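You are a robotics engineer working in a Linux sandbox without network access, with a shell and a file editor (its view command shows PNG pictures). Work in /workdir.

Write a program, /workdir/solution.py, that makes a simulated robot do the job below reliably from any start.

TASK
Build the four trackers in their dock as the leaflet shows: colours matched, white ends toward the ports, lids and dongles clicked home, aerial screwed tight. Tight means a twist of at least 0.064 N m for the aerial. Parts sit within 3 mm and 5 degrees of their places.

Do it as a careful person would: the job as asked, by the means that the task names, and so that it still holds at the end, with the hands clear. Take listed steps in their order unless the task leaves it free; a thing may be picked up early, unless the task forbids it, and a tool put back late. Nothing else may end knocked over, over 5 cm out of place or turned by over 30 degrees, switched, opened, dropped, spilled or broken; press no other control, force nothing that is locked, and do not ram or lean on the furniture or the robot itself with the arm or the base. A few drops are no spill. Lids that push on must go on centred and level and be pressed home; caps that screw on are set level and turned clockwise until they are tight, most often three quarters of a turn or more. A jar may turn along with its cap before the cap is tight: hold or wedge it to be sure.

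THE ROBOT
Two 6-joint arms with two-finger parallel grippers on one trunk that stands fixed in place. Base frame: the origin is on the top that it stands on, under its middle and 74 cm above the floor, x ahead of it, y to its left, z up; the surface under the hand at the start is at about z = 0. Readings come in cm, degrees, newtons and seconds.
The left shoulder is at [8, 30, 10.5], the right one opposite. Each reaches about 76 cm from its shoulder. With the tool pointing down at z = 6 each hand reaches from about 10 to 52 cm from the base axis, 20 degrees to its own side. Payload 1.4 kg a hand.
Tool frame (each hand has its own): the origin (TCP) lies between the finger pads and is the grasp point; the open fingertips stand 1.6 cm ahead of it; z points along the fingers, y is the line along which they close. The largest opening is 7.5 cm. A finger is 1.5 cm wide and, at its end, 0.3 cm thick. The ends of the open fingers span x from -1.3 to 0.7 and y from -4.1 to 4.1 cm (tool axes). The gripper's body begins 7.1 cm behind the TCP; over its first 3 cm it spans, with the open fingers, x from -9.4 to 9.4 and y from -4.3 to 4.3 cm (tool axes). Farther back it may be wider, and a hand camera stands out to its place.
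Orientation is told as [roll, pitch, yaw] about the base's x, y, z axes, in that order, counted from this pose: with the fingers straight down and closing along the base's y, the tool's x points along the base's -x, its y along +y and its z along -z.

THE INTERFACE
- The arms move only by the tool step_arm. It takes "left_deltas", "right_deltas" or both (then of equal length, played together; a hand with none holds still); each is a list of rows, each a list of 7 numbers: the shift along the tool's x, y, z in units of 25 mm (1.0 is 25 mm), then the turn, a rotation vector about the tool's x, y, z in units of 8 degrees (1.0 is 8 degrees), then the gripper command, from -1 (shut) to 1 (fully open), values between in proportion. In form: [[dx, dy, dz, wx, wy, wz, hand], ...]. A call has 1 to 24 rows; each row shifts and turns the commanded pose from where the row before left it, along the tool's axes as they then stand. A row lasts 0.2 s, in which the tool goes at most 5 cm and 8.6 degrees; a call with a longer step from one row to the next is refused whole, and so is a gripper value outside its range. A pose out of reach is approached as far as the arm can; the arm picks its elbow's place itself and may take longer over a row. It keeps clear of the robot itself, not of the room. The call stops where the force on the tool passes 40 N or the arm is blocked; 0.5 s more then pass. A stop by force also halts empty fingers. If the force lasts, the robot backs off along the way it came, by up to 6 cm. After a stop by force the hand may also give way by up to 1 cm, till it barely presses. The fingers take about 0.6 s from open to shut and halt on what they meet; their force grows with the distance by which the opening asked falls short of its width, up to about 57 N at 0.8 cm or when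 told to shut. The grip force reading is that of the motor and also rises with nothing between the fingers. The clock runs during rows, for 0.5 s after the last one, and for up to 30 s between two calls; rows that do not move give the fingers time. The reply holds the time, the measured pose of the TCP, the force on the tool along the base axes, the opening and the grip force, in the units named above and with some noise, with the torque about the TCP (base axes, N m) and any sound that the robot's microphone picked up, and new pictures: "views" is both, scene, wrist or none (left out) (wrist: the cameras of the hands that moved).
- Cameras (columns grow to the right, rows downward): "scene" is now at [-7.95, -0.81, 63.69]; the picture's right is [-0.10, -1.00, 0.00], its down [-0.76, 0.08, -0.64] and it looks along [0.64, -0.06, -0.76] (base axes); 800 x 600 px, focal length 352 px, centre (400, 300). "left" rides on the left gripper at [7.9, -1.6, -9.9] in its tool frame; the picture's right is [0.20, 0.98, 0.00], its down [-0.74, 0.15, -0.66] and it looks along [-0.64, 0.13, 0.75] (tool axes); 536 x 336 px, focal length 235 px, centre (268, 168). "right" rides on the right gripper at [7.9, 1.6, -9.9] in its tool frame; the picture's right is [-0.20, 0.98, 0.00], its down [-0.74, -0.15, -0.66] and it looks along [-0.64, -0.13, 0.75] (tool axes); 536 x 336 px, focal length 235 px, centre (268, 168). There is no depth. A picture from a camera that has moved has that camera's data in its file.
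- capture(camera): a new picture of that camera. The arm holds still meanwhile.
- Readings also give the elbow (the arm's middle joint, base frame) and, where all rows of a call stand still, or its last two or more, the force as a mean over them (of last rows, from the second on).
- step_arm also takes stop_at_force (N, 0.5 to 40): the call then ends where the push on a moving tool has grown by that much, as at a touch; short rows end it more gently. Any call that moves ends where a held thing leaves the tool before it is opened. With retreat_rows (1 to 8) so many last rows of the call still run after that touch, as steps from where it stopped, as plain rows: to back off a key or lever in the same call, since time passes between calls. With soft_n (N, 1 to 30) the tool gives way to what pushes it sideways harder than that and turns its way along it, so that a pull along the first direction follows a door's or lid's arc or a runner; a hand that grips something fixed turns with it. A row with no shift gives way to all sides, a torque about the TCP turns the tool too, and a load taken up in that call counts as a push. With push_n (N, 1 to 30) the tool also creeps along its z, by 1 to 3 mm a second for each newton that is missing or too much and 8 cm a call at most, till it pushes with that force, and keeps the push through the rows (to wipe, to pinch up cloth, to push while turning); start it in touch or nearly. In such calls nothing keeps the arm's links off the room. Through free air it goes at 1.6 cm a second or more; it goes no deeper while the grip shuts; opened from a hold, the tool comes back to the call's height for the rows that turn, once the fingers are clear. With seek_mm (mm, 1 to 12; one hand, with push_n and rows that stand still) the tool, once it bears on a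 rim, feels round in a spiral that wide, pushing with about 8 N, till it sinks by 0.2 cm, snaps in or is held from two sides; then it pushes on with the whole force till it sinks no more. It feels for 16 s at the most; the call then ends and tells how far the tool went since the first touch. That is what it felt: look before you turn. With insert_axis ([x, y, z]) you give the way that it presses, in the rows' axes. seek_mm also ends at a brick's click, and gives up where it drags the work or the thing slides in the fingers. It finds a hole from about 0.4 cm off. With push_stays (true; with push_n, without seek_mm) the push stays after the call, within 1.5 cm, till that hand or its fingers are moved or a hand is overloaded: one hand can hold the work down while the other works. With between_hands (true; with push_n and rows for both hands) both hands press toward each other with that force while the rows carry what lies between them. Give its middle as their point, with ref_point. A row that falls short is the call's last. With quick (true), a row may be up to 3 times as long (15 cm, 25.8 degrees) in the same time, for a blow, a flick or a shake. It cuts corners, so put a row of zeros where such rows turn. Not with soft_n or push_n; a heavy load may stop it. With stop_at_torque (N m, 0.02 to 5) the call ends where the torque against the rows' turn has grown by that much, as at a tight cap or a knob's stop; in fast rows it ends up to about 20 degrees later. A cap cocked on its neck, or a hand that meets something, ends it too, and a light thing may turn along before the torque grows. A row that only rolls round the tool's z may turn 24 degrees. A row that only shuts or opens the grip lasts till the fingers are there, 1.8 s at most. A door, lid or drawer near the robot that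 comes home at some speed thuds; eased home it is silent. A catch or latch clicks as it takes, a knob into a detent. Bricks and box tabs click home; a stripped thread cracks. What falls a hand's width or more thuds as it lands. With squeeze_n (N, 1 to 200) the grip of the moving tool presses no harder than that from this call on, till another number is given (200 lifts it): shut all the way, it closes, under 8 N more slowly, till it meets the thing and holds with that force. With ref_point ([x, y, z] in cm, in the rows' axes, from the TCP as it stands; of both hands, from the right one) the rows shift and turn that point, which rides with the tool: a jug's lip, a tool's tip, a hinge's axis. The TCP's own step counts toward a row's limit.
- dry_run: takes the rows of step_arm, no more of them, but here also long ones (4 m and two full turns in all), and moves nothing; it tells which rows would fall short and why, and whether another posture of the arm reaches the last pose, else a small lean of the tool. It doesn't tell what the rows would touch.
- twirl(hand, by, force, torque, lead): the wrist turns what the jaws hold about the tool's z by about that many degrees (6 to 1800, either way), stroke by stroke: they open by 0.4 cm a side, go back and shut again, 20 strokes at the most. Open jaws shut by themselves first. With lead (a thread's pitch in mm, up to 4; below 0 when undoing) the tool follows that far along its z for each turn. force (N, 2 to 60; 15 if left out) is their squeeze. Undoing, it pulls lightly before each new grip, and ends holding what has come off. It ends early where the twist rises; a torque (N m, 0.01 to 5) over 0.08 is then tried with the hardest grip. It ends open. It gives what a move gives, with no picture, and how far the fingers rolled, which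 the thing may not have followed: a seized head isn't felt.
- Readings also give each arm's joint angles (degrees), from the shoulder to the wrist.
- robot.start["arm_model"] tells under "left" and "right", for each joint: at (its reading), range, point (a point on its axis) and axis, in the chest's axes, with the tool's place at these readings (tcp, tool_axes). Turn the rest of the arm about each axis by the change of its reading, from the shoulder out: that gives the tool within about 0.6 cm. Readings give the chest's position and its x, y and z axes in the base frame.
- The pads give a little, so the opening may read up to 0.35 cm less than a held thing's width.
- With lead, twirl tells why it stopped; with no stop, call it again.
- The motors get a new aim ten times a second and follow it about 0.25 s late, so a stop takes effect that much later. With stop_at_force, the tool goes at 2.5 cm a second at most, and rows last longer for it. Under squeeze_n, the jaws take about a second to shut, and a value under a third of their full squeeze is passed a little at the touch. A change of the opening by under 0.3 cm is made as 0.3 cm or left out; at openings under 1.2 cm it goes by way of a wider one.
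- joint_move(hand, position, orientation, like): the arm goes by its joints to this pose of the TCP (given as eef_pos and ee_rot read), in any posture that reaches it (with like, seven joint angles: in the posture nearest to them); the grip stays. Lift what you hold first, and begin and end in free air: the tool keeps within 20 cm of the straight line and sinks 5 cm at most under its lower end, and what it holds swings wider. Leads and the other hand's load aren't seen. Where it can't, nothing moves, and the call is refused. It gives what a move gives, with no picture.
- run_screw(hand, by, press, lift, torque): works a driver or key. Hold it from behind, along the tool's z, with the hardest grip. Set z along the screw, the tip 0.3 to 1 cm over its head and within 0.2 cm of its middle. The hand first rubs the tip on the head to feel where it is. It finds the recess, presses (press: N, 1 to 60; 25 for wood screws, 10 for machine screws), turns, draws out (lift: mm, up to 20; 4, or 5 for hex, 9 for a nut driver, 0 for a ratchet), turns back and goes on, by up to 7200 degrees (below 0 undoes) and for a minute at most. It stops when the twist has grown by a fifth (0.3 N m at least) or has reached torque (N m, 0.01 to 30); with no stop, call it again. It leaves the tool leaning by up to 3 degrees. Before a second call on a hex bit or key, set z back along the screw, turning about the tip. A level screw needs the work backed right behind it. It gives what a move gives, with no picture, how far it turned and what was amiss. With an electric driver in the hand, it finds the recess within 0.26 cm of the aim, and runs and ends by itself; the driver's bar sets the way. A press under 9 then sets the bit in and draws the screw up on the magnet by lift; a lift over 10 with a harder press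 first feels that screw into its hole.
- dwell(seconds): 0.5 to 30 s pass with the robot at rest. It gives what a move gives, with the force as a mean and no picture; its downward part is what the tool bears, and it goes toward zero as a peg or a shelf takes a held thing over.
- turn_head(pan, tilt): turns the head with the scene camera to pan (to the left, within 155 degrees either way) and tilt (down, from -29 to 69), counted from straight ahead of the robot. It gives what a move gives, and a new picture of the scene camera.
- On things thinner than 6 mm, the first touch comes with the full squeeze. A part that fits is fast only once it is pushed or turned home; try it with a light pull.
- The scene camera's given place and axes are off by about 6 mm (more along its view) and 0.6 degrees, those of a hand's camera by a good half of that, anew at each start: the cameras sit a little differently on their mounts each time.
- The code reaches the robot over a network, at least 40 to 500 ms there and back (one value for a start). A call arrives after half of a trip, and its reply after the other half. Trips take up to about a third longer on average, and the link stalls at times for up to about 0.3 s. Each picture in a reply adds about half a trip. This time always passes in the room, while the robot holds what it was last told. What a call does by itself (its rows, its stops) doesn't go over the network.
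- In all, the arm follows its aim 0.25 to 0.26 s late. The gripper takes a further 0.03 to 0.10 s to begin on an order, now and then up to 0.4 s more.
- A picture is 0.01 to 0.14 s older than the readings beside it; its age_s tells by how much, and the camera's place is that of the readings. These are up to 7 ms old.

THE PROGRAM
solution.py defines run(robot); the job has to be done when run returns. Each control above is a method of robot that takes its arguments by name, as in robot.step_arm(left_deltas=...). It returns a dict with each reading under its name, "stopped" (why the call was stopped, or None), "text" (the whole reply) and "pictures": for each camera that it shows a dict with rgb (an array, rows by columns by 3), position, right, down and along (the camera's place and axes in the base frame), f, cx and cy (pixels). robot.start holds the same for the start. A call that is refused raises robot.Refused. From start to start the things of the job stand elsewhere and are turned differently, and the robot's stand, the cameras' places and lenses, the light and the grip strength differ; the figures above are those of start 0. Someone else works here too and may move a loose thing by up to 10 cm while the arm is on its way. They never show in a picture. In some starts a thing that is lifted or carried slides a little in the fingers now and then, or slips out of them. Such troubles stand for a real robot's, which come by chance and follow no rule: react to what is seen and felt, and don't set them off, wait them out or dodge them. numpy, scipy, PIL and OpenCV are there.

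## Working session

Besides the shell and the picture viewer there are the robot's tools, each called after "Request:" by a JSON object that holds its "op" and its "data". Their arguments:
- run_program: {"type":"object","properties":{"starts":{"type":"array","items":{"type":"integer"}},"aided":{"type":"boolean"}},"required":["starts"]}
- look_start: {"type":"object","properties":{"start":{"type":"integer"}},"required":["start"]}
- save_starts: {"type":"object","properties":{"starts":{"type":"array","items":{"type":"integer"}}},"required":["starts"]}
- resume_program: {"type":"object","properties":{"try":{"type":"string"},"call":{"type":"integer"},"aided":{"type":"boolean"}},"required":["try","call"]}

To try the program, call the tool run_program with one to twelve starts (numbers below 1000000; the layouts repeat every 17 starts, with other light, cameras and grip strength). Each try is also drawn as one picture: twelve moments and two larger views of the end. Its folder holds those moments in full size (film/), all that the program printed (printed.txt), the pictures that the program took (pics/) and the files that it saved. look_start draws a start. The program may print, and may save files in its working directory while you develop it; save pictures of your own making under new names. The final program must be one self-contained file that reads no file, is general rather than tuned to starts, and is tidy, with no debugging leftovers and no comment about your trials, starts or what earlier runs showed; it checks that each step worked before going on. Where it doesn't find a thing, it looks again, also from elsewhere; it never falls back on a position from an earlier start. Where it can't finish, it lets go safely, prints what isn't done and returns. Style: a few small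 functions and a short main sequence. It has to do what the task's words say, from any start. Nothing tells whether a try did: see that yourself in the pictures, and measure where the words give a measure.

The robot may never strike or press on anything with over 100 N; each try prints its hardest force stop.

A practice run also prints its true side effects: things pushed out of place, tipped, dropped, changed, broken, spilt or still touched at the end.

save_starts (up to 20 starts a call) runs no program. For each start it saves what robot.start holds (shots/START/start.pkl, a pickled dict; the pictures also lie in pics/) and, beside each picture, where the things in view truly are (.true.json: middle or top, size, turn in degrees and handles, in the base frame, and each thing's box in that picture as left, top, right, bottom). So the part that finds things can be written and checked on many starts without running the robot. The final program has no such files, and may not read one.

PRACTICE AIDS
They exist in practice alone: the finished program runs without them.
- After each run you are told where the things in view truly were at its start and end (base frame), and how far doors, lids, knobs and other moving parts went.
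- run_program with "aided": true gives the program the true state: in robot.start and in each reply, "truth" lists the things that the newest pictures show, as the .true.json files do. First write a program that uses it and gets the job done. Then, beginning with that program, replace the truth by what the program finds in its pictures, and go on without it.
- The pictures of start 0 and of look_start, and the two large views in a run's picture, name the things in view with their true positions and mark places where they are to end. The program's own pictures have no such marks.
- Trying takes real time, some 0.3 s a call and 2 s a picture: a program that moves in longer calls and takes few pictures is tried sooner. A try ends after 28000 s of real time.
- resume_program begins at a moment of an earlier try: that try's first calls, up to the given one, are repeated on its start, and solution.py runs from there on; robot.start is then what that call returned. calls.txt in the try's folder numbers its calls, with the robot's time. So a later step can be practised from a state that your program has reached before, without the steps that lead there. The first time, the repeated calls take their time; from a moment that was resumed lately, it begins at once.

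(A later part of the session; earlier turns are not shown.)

```bash
cd /workdir && cat src/6_plan.py src/7_work.py
```

```text
# ---------------------------------------------------------------- Choosing an arm, a grasp and a way

Grasp = namedtuple('Grasp', 'T width yaw tilt')  # T: the tool's pose in the thing's frame
# `goal` is a pose in the dock's frame or, with `aside`, one on the table; `final` is the grasp there.
Move = namedtuple('Move', 'cost arm thing grasp final goal aside', defaults=[False])
TILTS = (0, -8, 8, -16, 16, -24, 24, -31, 31, -38, 38)
NEVER = 1e3


def grasp_of(thing, yaw, tilt):
    """The fingers close along the thing's y at yaw 0; with a tilt above 0 the hand leans away from its camera."""
    half = thing.model.half
    height = SEATS[thing.kind].grip - half[2] + .55 * abs(np.sin(np.radians(tilt))) * (thing.kind != 'dongle')
    return Grasp(shift(z=height) @ turn('z', yaw) @ DOWN @ turn('y', tilt) @ inv(TIP), 2 * half[int(yaw % 180 == 0)], yaw, tilt)


def upright_grasps(thing):
    return [grasp_of(thing, yaw, tilt) for yaw in range(0, 360, 45 if thing.kind == 'aerial' else 90) for tilt in TILTS]


def lying_grasps(thing):
    """Grasps of a lying dongle by its rear, from which its plug can be swung down."""
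    grasps = [grasp_of(thing, yaw, s * tilt) for yaw in range(0, 360, 90) for s in (1, -1) for tilt in (57, 66, 78, 90, 105, 120)]
    return [grasp for grasp in grasps if (thing.T @ grasp.T)[2, 2] < -.75]


def effort(arm, tool, blocks, opening, high):
    """What it costs to come down to a tool pose from a height: more with tilt, near limits and near obstacles."""
    postures = [arm.over(tool, z) for z in (0, .7, high / 2, high)]
    room = min(map(slack, postures))
    if room < 2.5 or arm.clearance(postures[0], blocks, opening) < -.05:
        return NEVER
    gap = min(arm.clearance(q, blocks, opening) for q in postures[1:])
    return NEVER * (gap < .1) + (np.arccos(-tool[2, 2].clip(-1, 1)) / .25) ** 2 + max(0, 14 - room) ** 2 / 30 + 12 * max(0, .6 - gap)


def berth(thing):
    """How much wider than a thing the fingers open to take it, and from how far above they come."""
    return (3.2, 7.5) if thing.kind == 'aerial' else (1.2, 5)


def pick_effort(arm, thing, grasp, blocks):
    spare, high = berth(thing)
    return effort(arm, thing.T @ grasp.T, blocks, grasp.width + spare, high)


def endings(cell, thing, place):
    """The moves that would bring a thing to a place in the dock, if it could be picked up so."""
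    seat, moves = SEATS[thing.kind], []
    for arm in cell.arms:
        blocks = cell.obstacles(arm, but=thing)
        for grasp in upright_grasps(thing):
            tool = shift(z=seat.rest) @ cell.dock @ place @ grasp.T
            cost = effort(arm, tool, blocks, grasp.width + seat.spare, seat.rim - seat.rest + 2.5) + cell.whim()
            if cost < NEVER and slack(arm.solve(tool, [0, 0, -seat.push - 4], apply(tool, TIP[:3, 3]))) > 0:
                for angle in seat.turns:
                    final = grasp_of(thing, grasp.yaw + angle, grasp.tilt)
                    moves.append(Move(cost, arm, thing, final, final, place @ turn('z', -angle)))
    moves.sort(key=lambda move: move.cost)
    if thing.kind == 'dongle' and thing.T[2, 2] < .7:
        return [move._replace(grasp=grasp, cost=move.cost + (abs(grasp.tilt) - 57) / 5) for move in moves
                for grasp in lying_grasps(thing) if grasp.yaw == move.final.yaw % 360 and abs(grasp.tilt) <= 90]
    return moves


def swing(wall, start, end, lean, thickness):
    """Tool poses that swing a dongle down against a wall: its tilt in the fingers goes from start to end, its lean to 0."""
    length, way, poses = SEATS['dongle'].grip, np.sign(start - end), []
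    for k in np.linspace(0, 1, 6):
        sin, cos = np.sin(np.radians(lean * (1 - k))), np.cos(np.radians(lean * (1 - k)))
        tip = shift(0, max(length * sin + .21 * cos, (length - 1.1) * sin + thickness * cos), .5 + length * cos)
        tilt = start + k * (end - start) - way * lean * (1 - k)
        poses.append(wall @ tip @ turn('z', -90 * way) @ DOWN @ turn('y', tilt) @ inv(TIP))
    return poses


def plan_swing(cell, move, start):
    """The best place along the dock's sides to stand a held dongle up: the wall's pose (y points out) and the tool's."""
    walls = [cell.dock @ turn('z', angle) @ shift(x, DOCK.half[int(angle % 180 == 0)], -DOCK_TOP)
             for angle in range(0, 360, 90) for x in (np.arange(-12, 13, 3) if angle % 180 == 0 else (-4, 0, 4))]
    blocks, thickness, options = cell.obstacles(move.arm, but=move.thing), 1.445 - move.grasp.width / 2, []
    for wall, lean in product(walls, np.minimum([60, 45, 72], abs(start - move.final.tilt) + np.array([0, -12, 12]))):
        poses = swing(wall, start, move.final.tilt, lean, thickness)
        room = min(slack(move.arm.solve(T)) for T in (poses[0], poses[-1]))
        if room > 4 and distances(apply(wall, [[0, 1.8, 1], [0, 3.6, 1]]), blocks).min() > 1.6:
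            options.append((max(0, 20 - room) + max(0, lean - 60) + 60 * (1 + poses[0][2, 2]) + cell.whim(), wall, poses))
    for _, wall, poses in sorted(options, key=lambda option: option[0]):
        ends = shift(*1.5 * wall[:3, 1]) @ poses[0], poses[0], poses[3], poses[-1]
        if all(effort(move.arm, T, blocks, move.grasp.width + .8, 3.5) < 12 for T in ends):
            return wall, poses


def cheapest(cell, thing, ends, but):
    """The best of these endings for which a thing can be picked up where it is."""
    blocks, picks, moves = {arm: cell.obstacles(arm, but) for arm in cell.arms}, {}, []
    for move in ends:
        if move.cost < min((m.cost + 4 for m in moves), default=NEVER):
            key = move.arm, move.grasp.yaw % 360, move.grasp.tilt
            if key not in picks:
                picks[key] = pick_effort(move.arm, thing, move.grasp, blocks[move.arm])
            moves.append(move._replace(cost=move.cost + picks[key]))
    for move in sorted(moves, key=lambda move: move.cost)[:12]:
        if move.cost < NEVER and (move.grasp.tilt == move.final.tilt or plan_swing(cell, move, move.grasp.tilt)):
            return move


def levelled(thing):
    """The pose of a thing set down at the origin on the face that is lowest now."""
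    up = thing.T[2, :3]
    axis = np.eye(3)[abs(up).argmax()] * np.sign(up[abs(up).argmax()])
    return shift(z=abs(axis) @ thing.model.half) @ inv(frame([0, 0, 0], np.roll(axis, 1), axis))


def free_spots(cell, thing):
    """Poses in which a thing could be set down in the middle of the table, the likelier ones first."""
    spots = grid(np.arange(12, 50, 2.5), np.arange(-36, 37, 3), [1])
    room = distances(spots, cell.obstacles(cell.arms[0], but=thing)).min(0) - norm(thing.model.half[:2])
    spots = spots[(room > 1 + 1.5 * (thing.kind == 'dongle')) & (apply(inv(cell.leaflet), spots)[:, 1] < -5)]
    options = [(norm(spot - [28, 0, 0]) + rng.uniform(0, 25), *spot[:2], yaw) for spot in spots for yaw in range(0, 360, 30)]
    return [shift(x, y) @ turn('z', yaw) @ levelled(thing) for _, x, y, yaw in sorted(options)]


def relay(cell, thing, ends):
    """A move to a place on the table from where one of these endings is easier."""
    blocks, moves = {arm: cell.obstacles(arm, but=thing) for arm in cell.arms}, []
    grasps = upright_grasps(thing) if thing.T[2, 2] > .7 else lying_grasps(thing)
    picks = [(pick_effort(arm, thing, grasp, blocks[arm]) + cell.whim(), arm, grasp) for arm in cell.arms for grasp in grasps]
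    picks = sorted((pick for pick in picks if pick[0] < NEVER), key=lambda pick: pick[0])[:8]
    for T in free_spots(cell, thing)[:300 if picks else 0]:
        there = Thing(thing.name, T)
        cost, arm, grasp = min(((cost + pick_effort(arm, there, grasp, blocks[arm]), arm, grasp) for cost, arm, grasp in picks),
                               key=lambda put: put[0])
        onward = cost < NEVER and cheapest(cell, there, ends, thing)
        if onward:
            moves.append(Move(cost + onward.cost, arm, thing, grasp, grasp, T, aside=True))
            if len(moves) == 12 or moves[-1].cost < picks[0][0] + ends[0].cost + 2:
                break
    return min(moves, key=lambda move: move.cost, default=None)


def spare_port_endings(cell, thing, place):
    """Moves that stand a dongle in another free port, where it can be taken by its other faces."""
    for port in (place_of('dongle', colour) for colour in BAYS):
        there = Thing(thing.name, cell.dock @ port)
        if norm(port - place) > 1 and all(norm(t.T[:3, 3] - port[:3, 3]) > 1 for t in cell.fitted):
            if cheapest(cell, there, endings(cell, there, place), thing):
                yield from endings(cell, thing, port)


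def plan(cell, things, place):
    """The next move toward filling a place in the dock with one of these things."""
    options = []
    for thing in things:
        ends = endings(cell, thing, place)
        if thing.kind == 'dongle' and thing.T[2, 2] < .7 and not (ends and ends[0].cost < 8):
            ends += [move._replace(cost=move.cost + 6) for move in spare_port_endings(cell, thing, place)]
        ends.sort(key=lambda move: move.cost)
        move = cheapest(cell, thing, ends, thing)
        options.append((move.cost + 10 * (1 - thing.quality) if move else NEVER - thing.quality, move, thing, ends))
    for cost, move, thing, ends in sorted(options, key=lambda option: option[0]):
        if ends and not (move and move.cost < ends[0].cost + 10):
            aside = relay(cell, thing, ends)
            move = aside if aside and not (move and move.cost < aside.cost + 4) else move
        if move:
            return move
    raise Trouble('no arm can bring it to its place')


# ---------------------------------------------------------------- Handling a part

FIRM, LIGHT = 45, 3  # squeezes: to carry a part, and to let it turn between the pads


def approach(cell, name, place):
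    """Plans a move and brings its hand over the part, till a look from there bears the plan out."""
    for _ in range(6):
        move = plan(cell, cell.find(name), place)
        arm, (spare, high) = move.arm, berth(move.thing)
        cell.park(but=arm)
        cell.notice(arm.travel(arm.over(move.thing.T @ move.grasp.T, high), move.grasp.width + spare, look=True), 28)
        for thing in cell.loose:
            distance, angle = apart(thing.T, move.thing.T)
            if thing.name == name and distance < 1.5 and angle < 15:
                if pick_effort(arm, thing, move.grasp, cell.obstacles(arm, but=thing)) < NEVER:
                    return move._replace(thing=thing)
    raise Trouble('it is never where it was seen')


def straddle(cell, arm, thing, grasp):
    """Lowers the open fingers around a part, by a close look. Gives the part's pose."""
    shot, _ = arm.hover(shift(z=1.6) @ thing.T @ grasp.T)
    seen = recognise(shot, thing.name, thing.T, doubt(.35, .35, .08, .5, .5, 2), cell.around(thing))
    if seen.quality < .45 or apart(seen.T, thing.T)[1] > 15:
        raise Trouble('it is not under the hand')
    arm.land(seen.T @ grasp.T)
    return seen.T


def take(cell, move):
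    arm, grasp = move.arm, move.grasp
    T = straddle(cell, arm, move.thing, grasp)
    arm.grip(0, squeeze_n=FIRM)
    if abs(arm.read('width') + .1 - grasp.width) > .35:
        raise Trouble('the fingers did not close on it')
    offset = vector(inv(arm.tool()) @ T @ grasp.T) * [1, 0, 1, 0, 1, 0]
    arm.held = Thing(move.thing.name, pose(offset) @ inv(grasp.T))
    cell.loose.remove(move.thing)
    arm.rise(3.5)


def release(arm, spare, high):
    """Takes the load off the hand, opens it and lifts it clear. Gives the picture from there."""
    arm.play((arm.reading(), 2))
    arm.held = None
    arm.grip(arm.read('width') + .2 + spare)
    return arm.rise(high, look=True)


def set_down(cell, arm, T):
    """Puts the held part on the table."""
    thing, tool = Thing(arm.held.name, T), T @ inv(arm.held.T)
    arm.travel(arm.over(tool, 3.3))
    legs, lag = arm.descent(shift(z=.3) @ tool)
    arm.play(*legs, (arm.solve(tool, [0, 0, -1.5], T[:3, 3]) + lag, 3))
    cell.loose.append(thing)
    release(arm, *berth(thing))


def sight(cell, arm, shot, turns=(0,)):
    """Finds the dock in a hand's picture, and how the part lies in the fingers. Gives the dock's pose."""
    if arm.read('width') < .6:
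        raise Trouble('it has slipped from the fingers')
    model, guess = arm.held.model, arm.held.T
    dock = cell.sight_dock(shot, [Thing(arm.held.name, arm.tool() @ guess)])
    if dock is None:
        raise Trouble('the dock is not where it was')
    tool, others = arm.tool(), [(DOCK, dock), *((thing.model, thing.T) for thing in cell.assembly(dock))]
    fits = [fit_model(shot, model, tool @ about(TIP[:3, 3], turn('y', angle)) @ guess, spread, others, tool @ TIP)[:2]
            for angle in turns for spread in (doubt(.1, .03, .1, .7, 1.5, .7), doubt(.4, .04, .4, 1, 7, 1))]
    T, agreed = max(fits, key=lambda found: found[1] - .01 * apart(found[0], tool @ guess)[0])
    if agreed < .35:
        raise Trouble('it is not to be seen in the fingers')
    arm.held = Thing(arm.held.name, inv(tool) @ T)
    return dock


def tilt_in_hand(arm, grasp):
    """The tilt that a grasp has now."""
    T = inv(turn('z', grasp.yaw) @ DOWN) @ inv(arm.held.T)
    return np.degrees(np.arctan2(T[0, 2], T[2, 2]))


def stand_up(cell, move):
    """Swings a dongle's plug down: it is held lightly and pushed against the side of the dock."""
    arm, end, push = move.arm, move.final.tilt, 2.6
    for _ in range(4):
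        start = tilt_in_hand(arm, move.grasp)
        if abs(start - end) < 9:
            return
        found = plan_swing(cell, move, start)
        if not found:
            break
        wall, poses = found
        out = wall[:3, 1]
        arm.travel(arm.over(shift(*1.5 * out) @ poses[0], 3.5))
        arm.land(shift(*.6 * out) @ poses[0])
        arm.grip(0, squeeze_n=LIGHT)
        arm.play(*((arm.solve(T, -push * (.6 + .08 * k) * out, apply(T, TIP[:3, 3])), 3) for k, T in enumerate(poses)),
                 lenient=True)
        arm.grip(0, squeeze_n=FIRM)
        arm.play((arm.solve(shift(*.8 * out) @ poses[-1]), 3))
        sight(cell, arm, arm.rise(3.5, look=True), np.linspace(0, 1.3, 7) * (start - end))
        push *= 1.3 if (tilt_in_hand(arm, move.grasp) - end) * (start - end) > 0 else .8
    raise Trouble('it does not stand up in the fingers')


# ---------------------------------------------------------------- Fitting a part into the dock

def cornered(part, foot, signs, offset, height, tilted):
    """The tool's pose for a held part, off its place and dipped toward one corner of its foot."""
    corner = np.array(SEATS[part.kind].corner)
    lean = tilted * signs * (corner != 0) * np.minimum(14, 5.4 / np.maximum(abs(corner), .1))
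    dip = about([*signs * abs(corner), 0], turn('y', lean[0]) @ turn('x', -lean[1]))
    return foot @ shift(*offset * signs * np.sign(corner), height) @ dip @ shift(z=part.model.half[2]) @ inv(part.T)


def feel_in(cell, arm, place, lag):
    """Dips one corner of the held part over the rim, slides it into that corner and levels it. Tells if it sank in."""
    part, seat = arm.held, SEATS[arm.held.kind]
    foot, depth = place @ shift(z=seat.rest - part.model.half[2]), seat.rim - seat.rest
    blocks, width, options = cell.obstacles(arm), arm.read('width'), []
    stages = [(-.2, depth - .2, 1, 0, 2, 3), (0, depth - .2, 1, 1, 2, 5), (0, 0, 0, .5, 4, 5), (0, 0, 0, 0, 4, 2)]
    for signs in grid((-1, 1), (-1, 1)):
        sideways = foot[:3, :2] @ (signs * np.sign(seat.corner)) * (1.5 if part.kind == 'dongle' else 2)
        legs = [(arm.solve(cornered(part, foot, signs, *where), side * sideways - [0, 0, down], foot[:3, 3]) + lag, rows)
                for *where, side, down, rows in stages]
        start = cornered(part, foot, signs, -.2, depth + .1, 1)
        cost = effort(arm, shift(z=-.3) @ start, blocks, width, 1.7) + 20 * max(0, 1 - arm.self_clearance(legs[1][0]))
        options.append((cost + cell.whim(), arm.descent(start, lag)[0] + legs))
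    arm.play(*min(options, key=lambda option: option[0])[1], lenient=True)
    miss = (inv(place) @ arm.tool() @ part.T)[:3, 3]
    return norm(miss[:2]) < .3 and miss[2] - seat.rest < max(.25, depth / 2)


def click_home(cell, arm, place):
    """Presses the held part down, a little harder each time, till it is heard to snap in."""
    tool, cell.sounds = arm.tool(), ''
    for force in SEATS[arm.held.kind].push + np.arange(0, 13, 4):
        if 'snap' not in cell.sounds:
            arm.play((arm.solve(tool, [0, 0, -force], place[:3, 3]), 5), lenient=True)
    arm.play((arm.solve(tool), 4))
    return 'snap' in cell.sounds


def insert(cell, arm, goal, click):
    """Brings the held part to its goal in the dock and lets go of it there. Gives the picture from above it."""
    name, seat = arm.held.name, SEATS[arm.held.kind]
    dock = sight(cell, arm, arm.travel(arm.over(cell.dock @ goal @ inv(arm.held.T), seat.rim + 2.5), look=True))
    for _ in range(4):
        lag = None
        for _ in range(2):
            shot, lag = arm.hover(shift(z=seat.rim + .7) @ dock @ goal @ inv(arm.held.T), lag)
            dock = sight(cell, arm, shot)
        if feel_in(cell, arm, dock @ goal, lag) and (not click or click_home(cell, arm, dock @ goal)):
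            return release(arm, seat.spare, berth(arm.held)[1] - 1.5)
        cell.setbacks += 1
        arm.play((arm.reading(), 2))
        dock = sight(cell, arm, arm.rise(seat.rim + 1.5, look=True))
    raise Trouble('it does not go in')


def inspect(cell, shot, name, goal):
    """Looks at a part that was put into the dock. Gives it as a loose thing if it is not seated."""
    dock = cell.sight_dock(shot, [Thing(name, cell.dock @ goal)])
    thing = Thing(name, (cell.dock if dock is None else dock) @ goal)
    seen = recognise(shot, name, thing.T, doubt(.15, .15, .15, 2, 2, 2), cell.around(thing))
    distance, angle = apart(seen.T, thing.T)
    return seen if seen.quality > .45 and (distance > .45 or angle > 7) else None


def install(cell, name, place):
    """Fetches a part and fits it, by way of other places where one grasp cannot do it."""
    for _ in range(8):
        move = approach(cell, name, place)
        take(cell, move)
        if move.aside:
            set_down(cell, move.arm, move.goal)
            continue
        if move.grasp.tilt != move.final.tilt:
            stand_up(cell, move)
        home = apart(move.goal, place)[0] < 1
        shot = insert(cell, move.arm, move.goal, click=home and SEATS[name[0]].push > 0)
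        astray = inspect(cell, shot, name, move.goal)
        if home and not astray:
            return cell.fitted.append(Thing(name, move.goal))
        cell.loose.append(astray or Thing(name, cell.dock @ move.goal))
    raise Trouble('it does not get to its place')


def tighten(cell):
    """Screws the aerial down till the wrist feels twice the twist that is asked for."""
    aerial = Thing(('aerial', None), cell.assembly()[0].T)
    options = []
    for arm in cell.arms:
        blocks = cell.obstacles(arm)
        costs = [pick_effort(arm, aerial, grasp_of(aerial, yaw, 0), blocks) for yaw in range(0, 360, 15)]
        options += [(np.roll(costs, -i + 5)[:11].sum() + 9 * costs[i] + cell.whim(), arm, 15 * i) for i in range(24)]
    _, arm, yaw = min(options, key=lambda option: option[0])
    grasp, (spare, high) = grasp_of(aerial, yaw, 0), berth(aerial)
    cell.park(but=arm)
    cell.sight_dock(arm.travel(arm.over(aerial.T @ grasp.T, high), grasp.width + spare, look=True))
    straddle(cell, arm, cell.assembly()[0], grasp)
    for _ in range(4):
        stopped = cell.call('twirl', hand=arm.name, by=720, force=20, torque=.13, lead=.7)['stopped']
        if stopped and 'rose to the torque' in stopped:
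            break
    arm.anchor()
    arm.grip(grasp.width + spare)
    arm.rise(high)
    if not stopped or 'rose to the torque' not in stopped:
        raise Trouble('the aerial does not come tight')


# ---------------------------------------------------------------- The job

def recover(cell):
    """Frees the hands, puts down what they hold, and parks the arms."""
    for arm in cell.arms:
        if abs(arm.command - PARK).max() > 4:
            if arm.held and arm.read('width') > .6:
                arm.rise(2.5)
                set_down(cell, arm, parking_spot(cell, arm))
            elif arm.tool()[2, 3] < 14:
                release(arm, 1, 4)
        arm.held = None
    cell.park()


def parking_spot(cell, arm):
    thing, blocks = Thing(arm.held.name, arm.tool() @ arm.held.T), cell.obstacles(arm)
    for T in free_spots(cell, thing):
        if effort(arm, T @ inv(arm.held.T), blocks, arm.read('width') + 1.4, 5) < 15:
            return T
    raise Trouble('there is no room to put it down')


def persist(cell, step, *arguments):
    """Does a step; after a mishap, looks at the table anew and tries again."""
    for attempts_left in range(5, -1, -1):
        try:
            return step(cell, *arguments)
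        except Trouble as trouble:
            if not attempts_left:
                raise
            print(f'Trying again: {trouble}.')
            cell.setbacks += 1
            recover(cell)
            cell.survey(tumbled=True)


def get_ready(cell):
    """Parks the arms, and learns where the things and the hands truly are."""
    for arm in cell.arms:
        arm.play((np.r_[arm.command[0], PARK[1], arm.command[2:]], 2), (PARK, 2))
    cell.survey()
    for arm in cell.arms:
        persist(cell, Cell.calibrate, arm)
    cell.park()
    cell.survey()


def run(robot):
    cell = Cell(robot)
    todo = [('aerial', None), *product(('shell', 'battery', 'lid', 'dongle'), BAYS)]
    try:
        get_ready(cell)
        cramped = lambda colour: norm(abs(apply(cell.dock, [BAYS.get(colour, 0), PORT_Y, 0])[:2] - [6, 0]) - [0, 30])
        todo.sort(key=lambda job: (list(SEATS).index(job[0]), cramped(job[1])))
        while todo:
            kind, colour = todo[0]
            cell.setbacks = 0
            persist(cell, install, (kind, colour) if (kind, colour) in STOCK else (kind, None), place_of(kind, colour))
            if kind == 'aerial':
                persist(cell, tighten)
            todo.pop(0)
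        cell.park()
    except Trouble as trouble:
        print(f'Stopped, because {trouble}. Not done:', ', '.join(f'{colour or "the"} {kind}' for kind, colour in todo))
        try:
            recover(cell)
        except Trouble as trouble:
            print(f'The arms stay where they are, because {trouble}.')
```

```bash
cd /workdir && cat dbg.py dev_solution.py mk.sh sm.py m.py ds.py; cat tp3.py tp4.py fake.py
```

```text
"""development wrapper: logs what prog does to o.txt, keeps checkpoints and overlays"""
import sys,os,time,pickle,traceback,builtins
os.environ['OMP_NUM_THREADS']='1'
import prog
from prog import *
np.set_printoptions(precision=2,suppress=True,linewidth=200)
OUT=open('o.txt','w',buffering=1); S={'n':0,'cell':None,'truth':[],'im':0,'depth':0,'pic':0,'t0':time.time()}
SKIP=('left_','right_','time','chest','head','left joints','right joints')
def say(*a): builtins.print('%4d %5.0f'%(S['n'],S['cell'].reply['time'] if S['cell'] else 0)+' '*S['depth'],*a,file=OUT)
def pr(*a): say('PRINT',*a); builtins.print(S['n'],*a)
prog.print=pr
def err(A,B):
    v=vector(inv(A)@B); return 'mm %s deg %s'%(np.round(v[:3]*10,1).tolist(),np.degrees(v[3:]).round(1).tolist())
def truth(name,T):
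    L=[t for t in S['truth'] if name[0] in t['name'] and 'holder' not in t['name'] and (not name[1] or name[1] in t['name'])]
    return min(L,key=lambda t:norm(np.array(t['centre'])-T[:3,3]),default=None)
def tdock():
    d=[t for t in S['truth'] if 'dock' in t['name']]
    if d: S['dock']=shift(*d[0]['centre'][:2],2.5)@turn('z',d[0]['yaw'])
    return S.get('dock')
def vs(name,T):
    t=truth(name,T)
    return 'no truth' if t is None else 'true-est %s yaw %.0f/%.0f tilt %s'%(((np.array(t['centre'])-T[:3,3])*10).round(1).tolist(),t['yaw'],yaw_of(T),t['tilt'])
def indock(name,goal):
    D=tdock()
    if D is None: return 'no truth'
    t=truth(name,D@goal)
    return 'no truth' if t is None else 'TRUE off %s yaw %.0f tilt %s'%(((apply(inv(D),t['centre'])-goal[:3,3])*10).round(1).tolist(),(t['yaw']-yaw_of(D@goal)+180)%360-180,t['tilt'])
def overlay(shot,items,tag,crop=True):
    im=np.uint8(np.clip(shot.rgb*170*(.6+.4*shot.free[...,None]),0,255)); sc=2
    im=cv2.resize(im,None,fx=sc,fy=sc,interpolation=cv2.INTER_CUBIC)
    for k,(m,T) in enumerate(items):
        try: P=expected_edges(shot,m,T,[])[0]
        except Exception: continue
        for u,v in (shot.pixels(P)+.5)*sc-.5: cv2.circle(im,(int(round(u)),int(round(v))),1,[(255,0,255),(0,255,255)][k>0],-1)
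    S['im']+=1; cv2.putText(im,'%d %s'%(S['im'],tag),(8,26),0,.9,(0,0,255),2); os.makedirs('ov',exist_ok=True)
    cv2.imwrite('ov/%03d.jpg'%S['im'],im[...,::-1],[1,80]); return 'im%d'%S['im']
def keep(tag,shot,**k):
    cam=shot.camera; shot.camera=None; os.makedirs('sh',exist_ok=True)
    d=dict(shot.__dict__); d['rgb']=np.float16(d['rgb']); d['free']=np.uint8(d['free']); del d['tone']
    pickle.dump((tag,d,k),open('sh/%03d.pkl'%(S['im']),'wb')); shot.camera=cam
def wrap(owner,name,before=None,after=None):
    f=getattr(owner,name)
    def g(*a,**k):
        x=before(*a,**k) if before else None; S['depth']+=1
        try: r=f(*a,**k)
        except Trouble as e:
            S['depth']-=1; say('!!',name,e); raise
        S['depth']-=1
        if after: after(r,x,*a,**k)
        return r
    setattr(owner,name,g)
def a_call(r,x,c,control,**k):
    S['n']+=1; S['cell']=c
    if r.get('truth'): S['truth']=r['truth']
    t=[l for l in r['text'].split('\n') if not l.startswith(SKIP)]
    if (t and control!='turn_head' and any('picture' not in l for l in t)) or r['stopped']: say('>',control,r['stopped'],t,{h:r[h+'_force'] for h in SIDE if h+'_deltas' in k})
wrap(Cell,'call',None,a_call)
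def b_sd(c,shot,others=()): return c.belief.copy(),getattr(c,'dock',None)
def a_sd(r,x,c,shot,others=()):
    if r is None: say('dock not seen',overlay(shot,[(DOCK,c.dock)],'nodock')); keep('dock',shot,dock=c.dock)
    elif VERB: say('dock resid',err(c.dock,r),'step %.2f'%norm(c.belief-x[0]))
wrap(Cell,'sight_dock',b_sd,a_sd)
def a_survey(r,x,c,*a,**k):
    D=tdock(); say('survey',len(c.loose),'dock',err(D,c.dock) if D is not None else '', ' '.join('%s%s:%.2f'%((t.name[1] or '')[:1],t.kind[:3],t.quality) for t in c.loose))
wrap(Cell,'survey',None,a_survey)
wrap(Cell,'calibrate',lambda c,a:say('calibrate',a.name),lambda r,x,c,a:say('calibrated',(c.belief*UNKNOWN)[9:].reshape(2,18)[int(a.side<0)]))
wrap(Cell,'explore',lambda c:say('explore'))
def a_plan(m,x,c,things,place): say('plan %.1fs'%(time.time()-x),m.arm.name,m.thing.name,m.thing.T[:3,3].round(1),'q%.2f'%m.thing.quality,'yaw',m.grasp.yaw,'tilt',m.grasp.tilt,m.final.tilt,'cost %.1f'%m.cost,'ASIDE' if m.aside else '',m.goal[:2,3])
wrap(prog,'plan',lambda *a:time.time(),a_plan)
def a_str(T,x,c,arm,thing,grasp): say('straddle moved',err(thing.T,T),vs(thing.name,T),'landed',err(T@grasp.T,arm.tool()))
wrap(prog,'straddle',None,a_str)
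def a_rec(r,x,shot,name,T,cov,others=()):
    who=sys._getframe(2).f_code.co_name
    if who in('straddle','inspect'):
        say(who,'q%.2f'%r.quality,err(T,r.T),overlay(shot,[(r.model,r.T)],who))
        if KEEP: keep(who,shot,name=name,T=T,cov=cov,others=[(next((n for n in MODELS if MODELS[n] is m),'dock'),X) for m,X in others],truth=S['truth'])
wrap(prog,'recognise',None,a_rec)
wrap(prog,'take',None,lambda r,x,c,m:say('took w %.2f of %.2f'%(m.arm.read('width'),m.grasp.width),m.arm.read('grip_force')))
def b_sight(c,arm,shot,turns=(0,)):
    S['sight']=(c,arm,shot,arm.held.T,turns); return arm.held.T
FITS=[]
def a_fit(r,x,shot,model,*a,**k):
    if sys._getframe(2).f_code.co_name in('<listcomp>','sight') : FITS.append(round(r[1],2))
wrap(prog,'fit_model',None,a_fit)
def a_sight(D,x,c,arm,shot,turns=(0,)):
    T=arm.tool()@arm.held.T; t=truth(arm.held.name,T); TD=tdock()
    rel='' if t is None or TD is None else 'true-est in dock %s'%((apply(inv(TD),t['centre'])-apply(inv(D),T[:3,3]))*10).round(1).tolist()
    say('sight',max(FITS,default=0),err(x,arm.held.T),rel,overlay(shot,[(arm.held.model,T),(DOCK,D)],'sight')); FITS.clear()
    if KEEP: keep('sight',shot,name=arm.held.name,held=x,tool=arm.tool(),dock=D,fitted=[(t.name,t.T) for t in c.fitted],turns=turns,truth=S['truth'])
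_s=prog.sight
def sight_(c,arm,shot,turns=(0,)):
    x=arm.held.T
    try: D=_s(c,arm,shot,turns)
    except Trouble as e:
        say('!! sight',e,FITS,overlay(shot,[(arm.held.model,arm.tool()@x),(DOCK,c.dock)],'SIGHT FAIL')); FITS.clear()
        keep('sight',shot,name=arm.held.name,held=x,tool=arm.tool(),dock=c.dock,fitted=[(t.name,t.T) for t in c.fitted],turns=turns,truth=S['truth']); raise
    a_sight(D,x,c,arm,shot,turns); return D
prog.sight=sight_
wrap(prog,'feel_in',None,lambda r,x,c,arm,place,lag:say('feel_in',r,err(place,arm.tool()@arm.held.T)))
wrap(prog,'click_home',lambda c,a,p:S['n'],lambda r,x,c,arm,place:say('click',r,S['n']-x-1,err(place,arm.tool()@arm.held.T)))
wrap(prog,'inspect',None,lambda r,x,c,shot,name,goal:say('INSPECT',name,'ASTRAY' if r else 'ok',indock(name,goal)))
wrap(prog,'tilt_in_hand',None,lambda r,x,a,g:say('tilt in hand %.0f'%r))
wrap(prog,'set_down',lambda c,a,T:say('set down',T[:3,3]))
wrap(prog,'recover',lambda c:say('recover'))
wrap(prog,'tighten',lambda c:say('tighten'))
def state(c):
    d={k:v for k,v in c.__dict__.items() if k not in('robot','reply','arms','loose','fitted')}
    return d,[{k:v for k,v in a.__dict__.items() if k!='cell'} for a in c.arms],[[(t.name,t.T,t.quality) for t in L] for L in(c.loose,c.fitted)],S['n']
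def b_install(c,name,place):
    say('=== install',name,place[0,3],'real %.0fs'%(time.time()-S['t0'])); os.makedirs('ck',exist_ok=True); pickle.dump(state(c),open('ck/%d.pkl'%S['n'],'wb'))
    if STOP and STOP(c,name): raise SystemExit
wrap(prog,'install',b_install)
def restore(robot,path):
    d,arms,(loose,fitted),S['n']=pickle.load(open(path,'rb')); c=Cell.__new__(Cell); c.__dict__.update(d,robot=robot,reply=robot.start,arms=[],loose=[Thing(*t) for t in loose],fitted=[Thing(*t) for t in fitted])
    for a in arms:
        x=Arm.__new__(Arm); x.__dict__.update(a,cell=c,balls=hand_balls(a['name'])); c.arms.append(x)
    S['cell']=c; return c
VERB,KEEP,STOP=False,False,None
def main(robot,resume=None,first=None):
    try:
        if resume:
            c=restore(robot,resume); prog.get_ready=lambda cell:None; C=prog.Cell
            class Fake(C):
                def __new__(k,r): return c
            prog.Cell=Fake; inst=prog.install; done={tuple(t.T[:3,3].round(1)) for t in c.fitted}
            prog.install=lambda cell,name,place: None if tuple(place[:3,3].round(1)) in done else inst(cell,name,place)
            if done: prog.tighten=lambda cell:None
            if first: first(c)
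        prog.run(robot)
    except SystemExit: pass
    except Exception: pr(traceback.format_exc()[-900:])
    say('END real %.0fs'%(time.time()-S['t0'])); builtins.print('calls',S['n'],'fitted',len(S['cell'].fitted),'real %.0fs'%(time.time()-S['t0']))
import sys
sys.path.insert(0, '/workdir')
import dbg
dbg.VERB, dbg.KEEP = True, True
def run(robot):
    dbg.main(robot)
#!/bin/bash
cd /workdir && cat src/[1-9]_*.py > prog.py
"""summary of runs: sm.py run [pattern]"""
import sys,glob,re
pat=sys.argv[2] if len(sys.argv)>2 else r'!!|INSPECT|feel_in False|click|> (?!twirl)|tilt in hand|ASIDE|explore|END|not seen'
for d in sorted(glob.glob(f'/workdir/runs/{sys.argv[1]}*')):
    print('##',d.split('/')[-1]); last=''
    for l in open(d+'/o.txt'):
        if re.search(pat,l):
            m=re.search(r'!! \w+ (.*)',l)
            if m and m[1]==last: continue
            last=m[1] if m else ''
            print(re.sub(' +',' ',l.strip())[:200])
import sys,cv2,numpy as np
"""m.py run cols scale ids... -> v/a.png"""
run,cols,sc=sys.argv[1],int(sys.argv[2]),float(sys.argv[3]); import glob
d=glob.glob(f'/workdir/runs/{run}*')[0]
ims=[cv2.resize(cv2.imread(f'{d}/ov/{int(i):03d}.jpg'),None,fx=sc,fy=sc,interpolation=cv2.INTER_AREA) for i in sys.argv[4:]]
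from vis import save
save([i[...,::-1] for i in ims],'/workdir/v/a.png',cols)
"""data set of small crops with true poses, for the which-way-round test"""
from tb import *
from tv2 import tname
import json,os
def handmask(p,h,w=3.9):
    Tl=camT(p)@inv(MOUNT[h])
    hand=[(FINGER[part]+[0,y,0])*[1,s_,1] for y in (w,) for s_ in (-1,1) for part in ([0,1,2,4,5,6],[2,3,5,6])]+[[[x,y,z] for x,z in ((1,-6.5),(0,-14)) for y in (-6.5,6.5)]]
    return [apply(Tl,x) for x in hand]
def crop(shot,T):
    u,v=shot.pixels(T[:3,3]).astype(int); a,b=max(0,u-70),max(0,v-70)
    s=Shot.__new__(Shot); s.T,s.f,s.centre=shot.T,shot.f,shot.centre-[a,b]; s.rgb=shot.rgb[b:v+70,a:u+70].copy(); s.free=shot.free[b:v+70,a:u+70].copy(); s.tone=tone(s.rgb); return s
def add(out,kind,tag,shot,th,far,dt):
    for t in th:
        n=tname(t)
        if not n or n[0] not in('dongle','battery','shell') or t['centre'][2]>1.05 or (n[0]=='dongle' and t['centre'][2]>.65): continue
        T=shift(*t['centre'])@turn('z',t['yaw'])@(turn('x',90) if n[0]=='dongle' else np.eye(4))
        if norm(shot.T[:3,3]-T[:3,3])<far and shot.shows(apply(T,MODELS[n].points))>.8:
            T2,a,_=fit_model(shot,MODELS[n],T,dt)
            if a>.5 and likeness(shot,MODELS[n],T2)>.3: out.append((kind,tag,crop(shot,T2),T2,n))
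if __name__=='__main__':
    out=[]
    for s in range(17):
        V=views(s); th=truths(s)
        for i in(4,5,6): add(out,'head',s,shot_of(V[i]),th,115,doubt(.7,.7,.15,1,1,3))
    for d in sorted(glob.glob('shots/*/start.pkl')):
        r=pickle.load(open(d,'rb'))
        for h in SIDE:
            p=r['pictures'][h]; t=json.load(open(os.path.dirname(d)+f'/pics/000_{h}.true.json')); t=t if isinstance(t,list) else t['things']
            add(out,'start',d.split('/')[1],Shot(p,lambda p=p:camT(p),handmask(p,h)),t,34,doubt(1.2,1.2,.3,2,2,4))
    for f in sorted(glob.glob('runs/*/sh/*.pkl')):
        tag,s,k=load(f)
        if tag in('straddle','notice') or tag=='sight' and rng.random()<.3: add(out,'near',f[5:],s,k['truth'],30,doubt(.4,.4,.15,1,1,2))
    pickle.dump(out,open('v/ds.pkl','wb'))
    from collections import Counter; print(Counter((o[0],o[4][0]) for o in out))
from tp1 import *
import prog
class FCell(Cell):
    def __init__(c,s):
        c.dock,c.leaflet,out=layout(s); c.arms=[FArm(c,n) for n in SIDE]; c.loose=[Thing(n,T) for n,T in out]; c.fitted=[]; c.setbacks=0
def why(c,th,place,e,L):
    t=th[0]; print('  FAIL',t.name,t.T[:3,3].round(1),round(yaw_of(t.T)),e)
    if 'way' in str(e):
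        tb=e.__traceback__
        while tb.tb_next: tb=tb.tb_next
        f=tb.tb_frame.f_locals; a=f['self']; print('   ',f['ends'].round(),[a.tool(q)[:3,3].round() for q in f['ends']],f['least'],a.held is not None, [round(slack(q)) for q in f['ends']]); return
    ends=endings(c,t,place); print('    ends',len(ends),[(m.arm.name[0],m.final.yaw,m.final.tilt,m.grasp.tilt,round(m.cost)) for m in ends[:5]])
    near=sorted((round(float(distances(t.T[None,:3,3],np.array(o.blocks())).min()),1),o.kind) for o in c.loose if o is not t)[:3]; print('    near',near,'leaf',apply(inv(c.leaflet),t.T[:3,3]).round(1),'dock',apply(inv(c.dock),t.T[:3,3]).round(1))
    sp,high=berth(t)
    for a in c.arms:
        B=c.obstacles(a,t); o=[]
        for g in (upright_grasps(t) if t.T[2,2]>.7 else lying_grasps(t)):
            Q=[a.solve(shift(z=z)@t.T@g.T) for z in(0,.7,high/2,high)]
            if slack(Q[0])>-3: o.append('%d,%d:%.0f/%.0f/%.1f/%.1f'%(g.yaw,g.tilt,slack(Q[0]),slack(Q[3]),a.clearance(Q[0],B,g.width+sp),min(a.clearance(q,B,g.width+sp) for q in Q[1:])))
        if o: print('    ',a.name,*o[:26])
def sim(s,verbose=False):
    c=FCell(s); o=[]; t0=time.time(); hi=0
    def go(arm,h,T,op):
        nonlocal hi
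        for a in c.arms:
            if a is not arm and abs(a.command-PARK).max()>1: a.route(PARK,a.opening,1.5); a.command=PARK.copy()
        q=arm.over(T,h); p=arm.route(q,op,1.5); arm.command=q; arm.opening=op; hi=max(hi,len(p)); return len(p)
    for kind in SEATS:
        cols=[None] if kind=='aerial' else sorted(BAYS,key=lambda k:norm(abs(apply(c.dock,[BAYS[k],4.4,0])[:2]-[6,0])-[0,30]))
        for col in cols:
            name=(kind,col if kind in('shell','dongle') else None); place=place_of(kind,col); txt=''
            try:
                for stage in range(4):
                    th=[t for t in c.loose if t.name==name]
                    if not th: txt='absent'; break
                    m=plan(c,th,place); sp,high=berth(m.thing)
                    n1=go(m.arm,high,m.thing.T@m.grasp.T,m.grasp.width+sp); c.loose.remove(m.thing); m.arm.held=Thing(name,inv(m.grasp.T)); m.arm.opening=m.grasp.width
                    if m.grasp.tilt!=m.final.tilt:
                        wall,poses=plan_swing(c,m,m.grasp.tilt); go(m.arm,3.5,shift(*1.5*wall[:3,1])@poses[0],m.grasp.width); m.arm.command=m.arm.over(poses[-1],3.5); m.arm.held=Thing(name,inv(m.final.T))
                    G=m.goal if m.aside else c.dock@m.goal
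                    n2=go(m.arm,3.3,G@m.final.T,m.grasp.width); m.arm.held=None; m.arm.command=m.arm.over(G@m.final.T,high)
                    txt+='%s%d%s(%.0f)'%(m.arm.name[0].upper() if m.aside else m.arm.name[0],m.grasp.tilt,'>%d'%m.final.tilt if m.final.tilt!=m.grasp.tilt else '',m.cost)
                    if not m.aside and norm(m.goal[:3,3]-place[:3,3])<.1: c.fitted.append(Thing(name,place)); break
                    c.loose.append(Thing(name,G)); txt+='+'
            except Trouble as e:
                txt+='!!'+str(e)[:22]; 
                if verbose: why(c,th,place,e,locals())
                for a in c.arms: a.held=None; a.command=PARK.copy()
            o.append(txt)
        o.append('|')
    print(s,'%.0fs'%(time.time()-t0),*o,flush=True)
if __name__=='__main__':
    for s in list(map(int,sys.argv[1:])) or range(17): sim(s,True)
from tp3 import *
def detail(c,a,tool,op,but):
    q=a.solve(tool); F=a.frames(q); B=c.obstacles(a,but)
    hand=apply(F[6],a.balls[:,:3]+a.balls[:,4:]*[0,op/2,0]); D=distances(hand,B)-a.balls[:,3]; i,j=np.unravel_index(D.argmin(),D.shape)
    limb = np.vstack([np.linspace(apply(F[2], [-4, 0, 0]), F[3, :3, 3], 5), F[[2, 4], :3, 3]]); L=distances(limb,B)-4.5; k,l=np.unravel_index(L.argmin(),L.shape)
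    z=hand[:,2]-a.balls[:,3]
    print('q',q.round(),'blk %.1f'%D.min(),B[i,9:].round(1),a.balls[j].round(1),'table %.1f'%z.min(),a.balls[z.argmin()].round(1),'limb %.1f'%L.min(),B[k,9:].round(1),l,'all %.1f'%a.clearance(q,B,op))
if __name__=='__main__':
  for s,n in((8,'red'),(16,'red'),(6,'yellow')):
    c=FCell(s); t=[t for t in c.loose if t.name==('dongle',n)][0]
    for y,tl in((270,-120),(90,120),(90,105),(270,-105)):
        g=grasp_of(t,y,tl); detail(c,c.arms[1],t.T@g.T,3,t)
"""offline layouts for the planner"""
import pickle,os
from prog import *
from lay import *
from tv2 import tname
import tv2
def layout(s):
    f=f'/workdir/v/lay{s}.pkl'
    if not os.path.exists(f):
        from tv1 import shot_of
        keep=tv2.run(s); th=truths(s); out=[]
        for t in th:
            n=tname(t)
            if n:
                T=shift(*t['centre'])@turn('z',t['yaw'])
                if n[0]=='dongle': T=T@(turn('x',90) if t['centre'][2]<.8 else turn('x',90)@turn('z',90))
                out.append((n,T))
        for k in keep:
            if k.quality>.6 and sum(n==k.name for n,_ in out)<STOCK[k.name] and all(norm(T[:2,3]-k.T[:2,3])>3.5 or n!=k.name for n,T in out): out.append((k.name,k.T))
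        d=[t for t in th if 'dock' in t['name']][0]; W=shift(*d['centre'][:2],2.5)@turn('z',d['yaw'])
        l=[t for t in th if t['name']=='leaflet']
        if l: L=shift(*l[0]['centre'][:2])@turn('z',l[0]['yaw'])@shift(0,-9.65)
        else: L=max([find_leaflet(shot_of(views(s)[i])) for i in(4,5,6)],key=lambda x:x[1])[0]
        pickle.dump((W,L,out),open(f,'wb'))
    return pickle.load(open(f,'rb'))
if __name__=='__main__':
    for s in range(17):
        W,L,out=layout(s); print(s,len(out),W[:2,3],round(yaw_of(W)),L[:2,3].round(),round(yaw_of(L)))
```

```bash
cd /workdir && export OMP_NUM_THREADS=1 && cat tb.py tb3.py && sed -n 1,40p tv2.py && cat vis.py | head -40 && ls runs | tail -8 && time python3 ds.py
```

```text
from prog import *
import pickle,glob
from lay import *
from tv1 import shot_of
from kin import camT
np.set_printoptions(precision=2,suppress=True,linewidth=200)
def load(f):
    tag,d,k=pickle.load(open(f,'rb')); s=Shot.__new__(Shot); s.__dict__.update(d); s.rgb=np.float32(s.rgb); s.free=np.float32(s.free); s.tone=tone(s.rgb); s.camera=lambda T=s.T:T
    return tag,s,k
def cases():
    out=[]
    def add(kind,s,shot,th):
        for t in th:
            if t['name']=='battery' and t['centre'][2]<1:
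                T=shift(*t['centre'])@turn('z',t['yaw'])
                if shot.shows(apply(T,MODELS['battery',None].points))>.97:
                    T,a,_=fit_model(shot,MODELS['battery',None],T,doubt(*([.7,.7,.15,1,1,3] if kind!='start' else [1.5,1.5,.3,2,2,4])))
                    if a>.75: out.append((kind,s,shot,T))
    for s in range(17):
        V=views(s); th=truths(s)
        for i in(4,5,6): add('head',s,shot_of(V[i]),th)
        for h in SIDE:
            p=V[0]['pictures'][h]; Tl=camT(p)@inv(MOUNT[h])
            hand=[(FINGER[part] + [0, 3.9, 0]) * [1, s_, 1] for s_ in (-1, 1) for part in ([0, 1, 2, 4, 5, 6], [2, 3, 5, 6])]+[[[x, y, z] for x, z in ((1, -6.5), (0, -14)) for y in (-6.5, 6.5)]]
            add('start',s,Shot(p,lambda p=p:camT(p),[apply(Tl,x) for x in hand]),th)
    for f in sorted(glob.glob('runs/*/sh/*.pkl')):
        tag,s,k=load(f)
        if tag=='straddle' and k['name'][0]=='battery': add('near',f[5:],s,k['truth'])
    return out
if __name__=='__main__':
    C=cases()
    for kind,s,shot,T in C:
        P=grid(np.linspace(-1.2,1.2,9),[1.35,1.55,1.75],[.785])
        m=np.array([np.median(sample(shot.rgb,shot.pixels(apply(T@tw,P))[None])[0],0) for tw in twins('battery')])
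        L=m.mean(1); br=(m[:,2]-m[:,0])/L; bg=(m[:,2]-m[:,1])/L
        lk=[likeness(shot,MODELS['battery',None],T@tw) for tw in twins('battery')]
        if kind!='head' or rng.random()<.3: print(kind,s,'d%.0f'%norm(shot.T[:3,3]-T[:3,3]),L,br,bg,'OK' if np.argmax(lk)==0 else 'BAD')
from tb2 import *
import prog
for nm,C in (('bat',[(*c,('battery',None)) for c in cases()]),('don',dcases())):
    for kind in('head','start','near'):
        r=[]
        for k,s,shot,T,n in C:
            if k==kind:
                lk=[likeness(shot,MODELS[n],T@tw) for tw in twins(n[0])]; r.append((lk[0],lk[0]-max(lk[1:])))
        if r: r=np.array(r); print(nm,kind,len(r),'lk',np.percentile(r[:,0],[0,10,50]),'margin',np.sort(r[:,1])[:8],np.median(r[:,1]).round(2))
import time,sys,pickle
from prog import *
from lay import *
from kin import camT
from tv1 import shot_of
from vis import save
def tname(t):
    n=t['name']
    for k in('shell','dongle holder','dongle','lid','battery','aerial'):
        if k in n:
            if k=='dongle holder': return ('rack',None)
            return (k,n.split()[0] if k in('shell','dongle') else None)
def tpose(t):
    T=shift(*t['centre'])@turn('z',t['yaw'])
    return T
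def leaf_block(L): return block(L@BOARD@shift(0,15.3),[21,15.3,.3])
def draw(shot,things,sc=2):
    im=cv2.resize(np.uint8(np.clip(shot.rgb*170*(.5+.5*shot.free[...,None]),0,255)),None,fx=sc,fy=sc,interpolation=cv2.INTER_CUBIC)
    for t in things:
        uv=(shot.pixels(apply(t.T,t.model.points))+.5)*sc-.5
        for u,v in uv: cv2.circle(im,(int(round(u)),int(round(v))),0,(255,0,255),-1)
        cv2.putText(im,'%s%.2f'%(t.kind[0],t.quality),(int(uv[:,0].max()),int(uv[:,1].min())),0,.45,(0,0,255),1)
    return im
def run(s,show=False):
    V=views(s); th=truths(s); sh=[shot_of(V[i]) for i in (5,4,6,3,7)]
    D=[find_dock(x) for x in sh[:3]]; L=max([find_leaflet(x) for x in sh[:3]],key=lambda x:x[1])[0]
    k=np.argmax([m for _,m in D]); dock,q,_=fit_model(sh[k],DOCK,D[k][0],doubt(.5,.5,.6,.6,.6,1.5))
    hidden=[outline(block(dock@shift(0,0,-1.25),[14.5,6.5,1.25],.2)),outline(block(L@BOARD@shift(0,15.3),[21,15.3,0],1))]
    t0=time.time(); found=[]; ims=[]
    for x in sh:
        v=PlanView(x,1.,hidden)
        out=(apply(inv(L),v.points)[...,1]>20)|(np.minimum(*[norm(v.points[...,:2]-[6,y],axis=2) for y in(30,-30)])>68)
        v.free[out]=False; v.label[out]=-1
        f=find_things(v,[t for t in found if t.quality>.7]); found+=f; ims.append(draw(x,f))
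    dt=time.time()-t0
    found.sort(key=lambda t:-t.quality); keep=[]
    for t in found:
        if all(norm(t.T[:2,3]-k.T[:2,3])>2.3 or 'rack' in (t.kind,k.kind) and t.kind!=k.kind for k in keep) and sum(k.name==t.name for k in keep)<STOCK[t.name]: keep.append(t)
    msg=[]; used=set(); errs=[]
    for t in th:
import numpy as np, cv2, pickle
from scipy.spatial.transform import Rotation as Rot
from scipy.optimize import least_squares
np.set_printoptions(precision=3, suppress=True, linewidth=170)
def T_(R=np.eye(3), p=(0,0,0)):
    T=np.eye(4); T[:3,:3]=R; T[:3,3]=p; return T
def Rz(d): return Rot.from_euler('z',d,degrees=True).as_matrix()
def camT(p): 
    R=np.c_[p['right'],p['down'],p['along']]; u,_,v=np.linalg.svd(R)
    return T_(u@v,p['position'])
def ap(T,P): return np.asarray(P)@T[:3,:3].T+T[:3,3]
def proj(p,Pc): return Pc[...,:2]/Pc[...,2:]*p['f']+[p['cx']-.5,p['cy']-.5]
def ex(v): return T_(Rot.from_rotvec(v[3:]).as_matrix(),v[:3])
inv=np.linalg.inv
def samp(img,uv):
    return cv2.remap(img,uv[...,0].astype('f4'),uv[...,1].astype('f4'),cv2.INTER_CUBIC,borderMode=cv2.BORDER_REPLICATE)
def rect(cx,cy,hx,hy,z,n=5,m=0.12):
    P=[];D=[]
    for s in(-1,1):
        for t in np.linspace(-1,1,n):
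            P.append([cx+s*hx,cy+t*(hy-m),z]);D.append([0,s,0])
            P.append([cx+t*(hx-m),cy+s*hy,z]);D.append([-s,0,0])
    return np.array(P,float),np.array(D,float)
def search(p,T,P,D,reach):
    img=p['rgb'].astype('f4')
    uv=proj(p,ap(T,P)); t=proj(p,ap(T,P+.01*D))-uv; t/=np.linalg.norm(t,axis=1)[:,None]; n=t[:,::-1]*[1,-1]
    s=np.arange(-reach-1,reach+1.01,.25)
    pr=sum(samp(img,uv[:,None]+s[None,:,None]*n[:,None]+k*t[:,None]) for k in(-1,0,1))/3
    g=np.linalg.norm(pr[:,6:]-pr[:,:-6],axis=2); s=s[3:-3]
    i=np.clip(g.argmax(1),1,len(s)-2); k=np.arange(len(i))
    a,b,c=g[k,i-1],g[k,i],g[k,i+1]
    o=s[i]+.25*np.clip(.5*(a-c)/np.minimum(a-2*b+c,-1e-6),-1,1)
    h,w=img.shape[:2]
    ok=(b>14)&(uv[:,0]>4)&(uv[:,0]<w-4)&(uv[:,1]>4)&(uv[:,1]<h-4)&(abs(o)<reach-.3)
    return uv+o[:,None]*n,n,ok
def draw(p,pts,sc=3,box=None,cols=None):
    im=cv2.resize(p['rgb'],None,fx=sc,fy=sc,interpolation=cv2.INTER_CUBIC)
    for j,uv in enumerate(pts):
        for u,v in uv:
            if abs(u)<5000 and abs(v)<5000: cv2.circle(im,(int(round((u+.5)*sc-.5)),int(round((v+.5)*sc-.5))),1,[(255,0,255),(0,255,255),(255,255,0),(255,0,0)][j%4],-1)
028_start14
028_start15
028_start16
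028_start9
029_start1
030_start1
031_start1
031_start2
Counter({('head', 'battery'): 184, ('head', 'shell'): 177, ('head', 'dongle'): 130, ('start', 'dongle'): 31, ('start', 'battery'): 30, ('start', 'shell'): 28, ('near', 'dongle'): 27, ('near', 'battery'): 26, ('near', 'shell'): 20})
real	0m54.880s
user	0m48.115s
sys	0m4.344s
```

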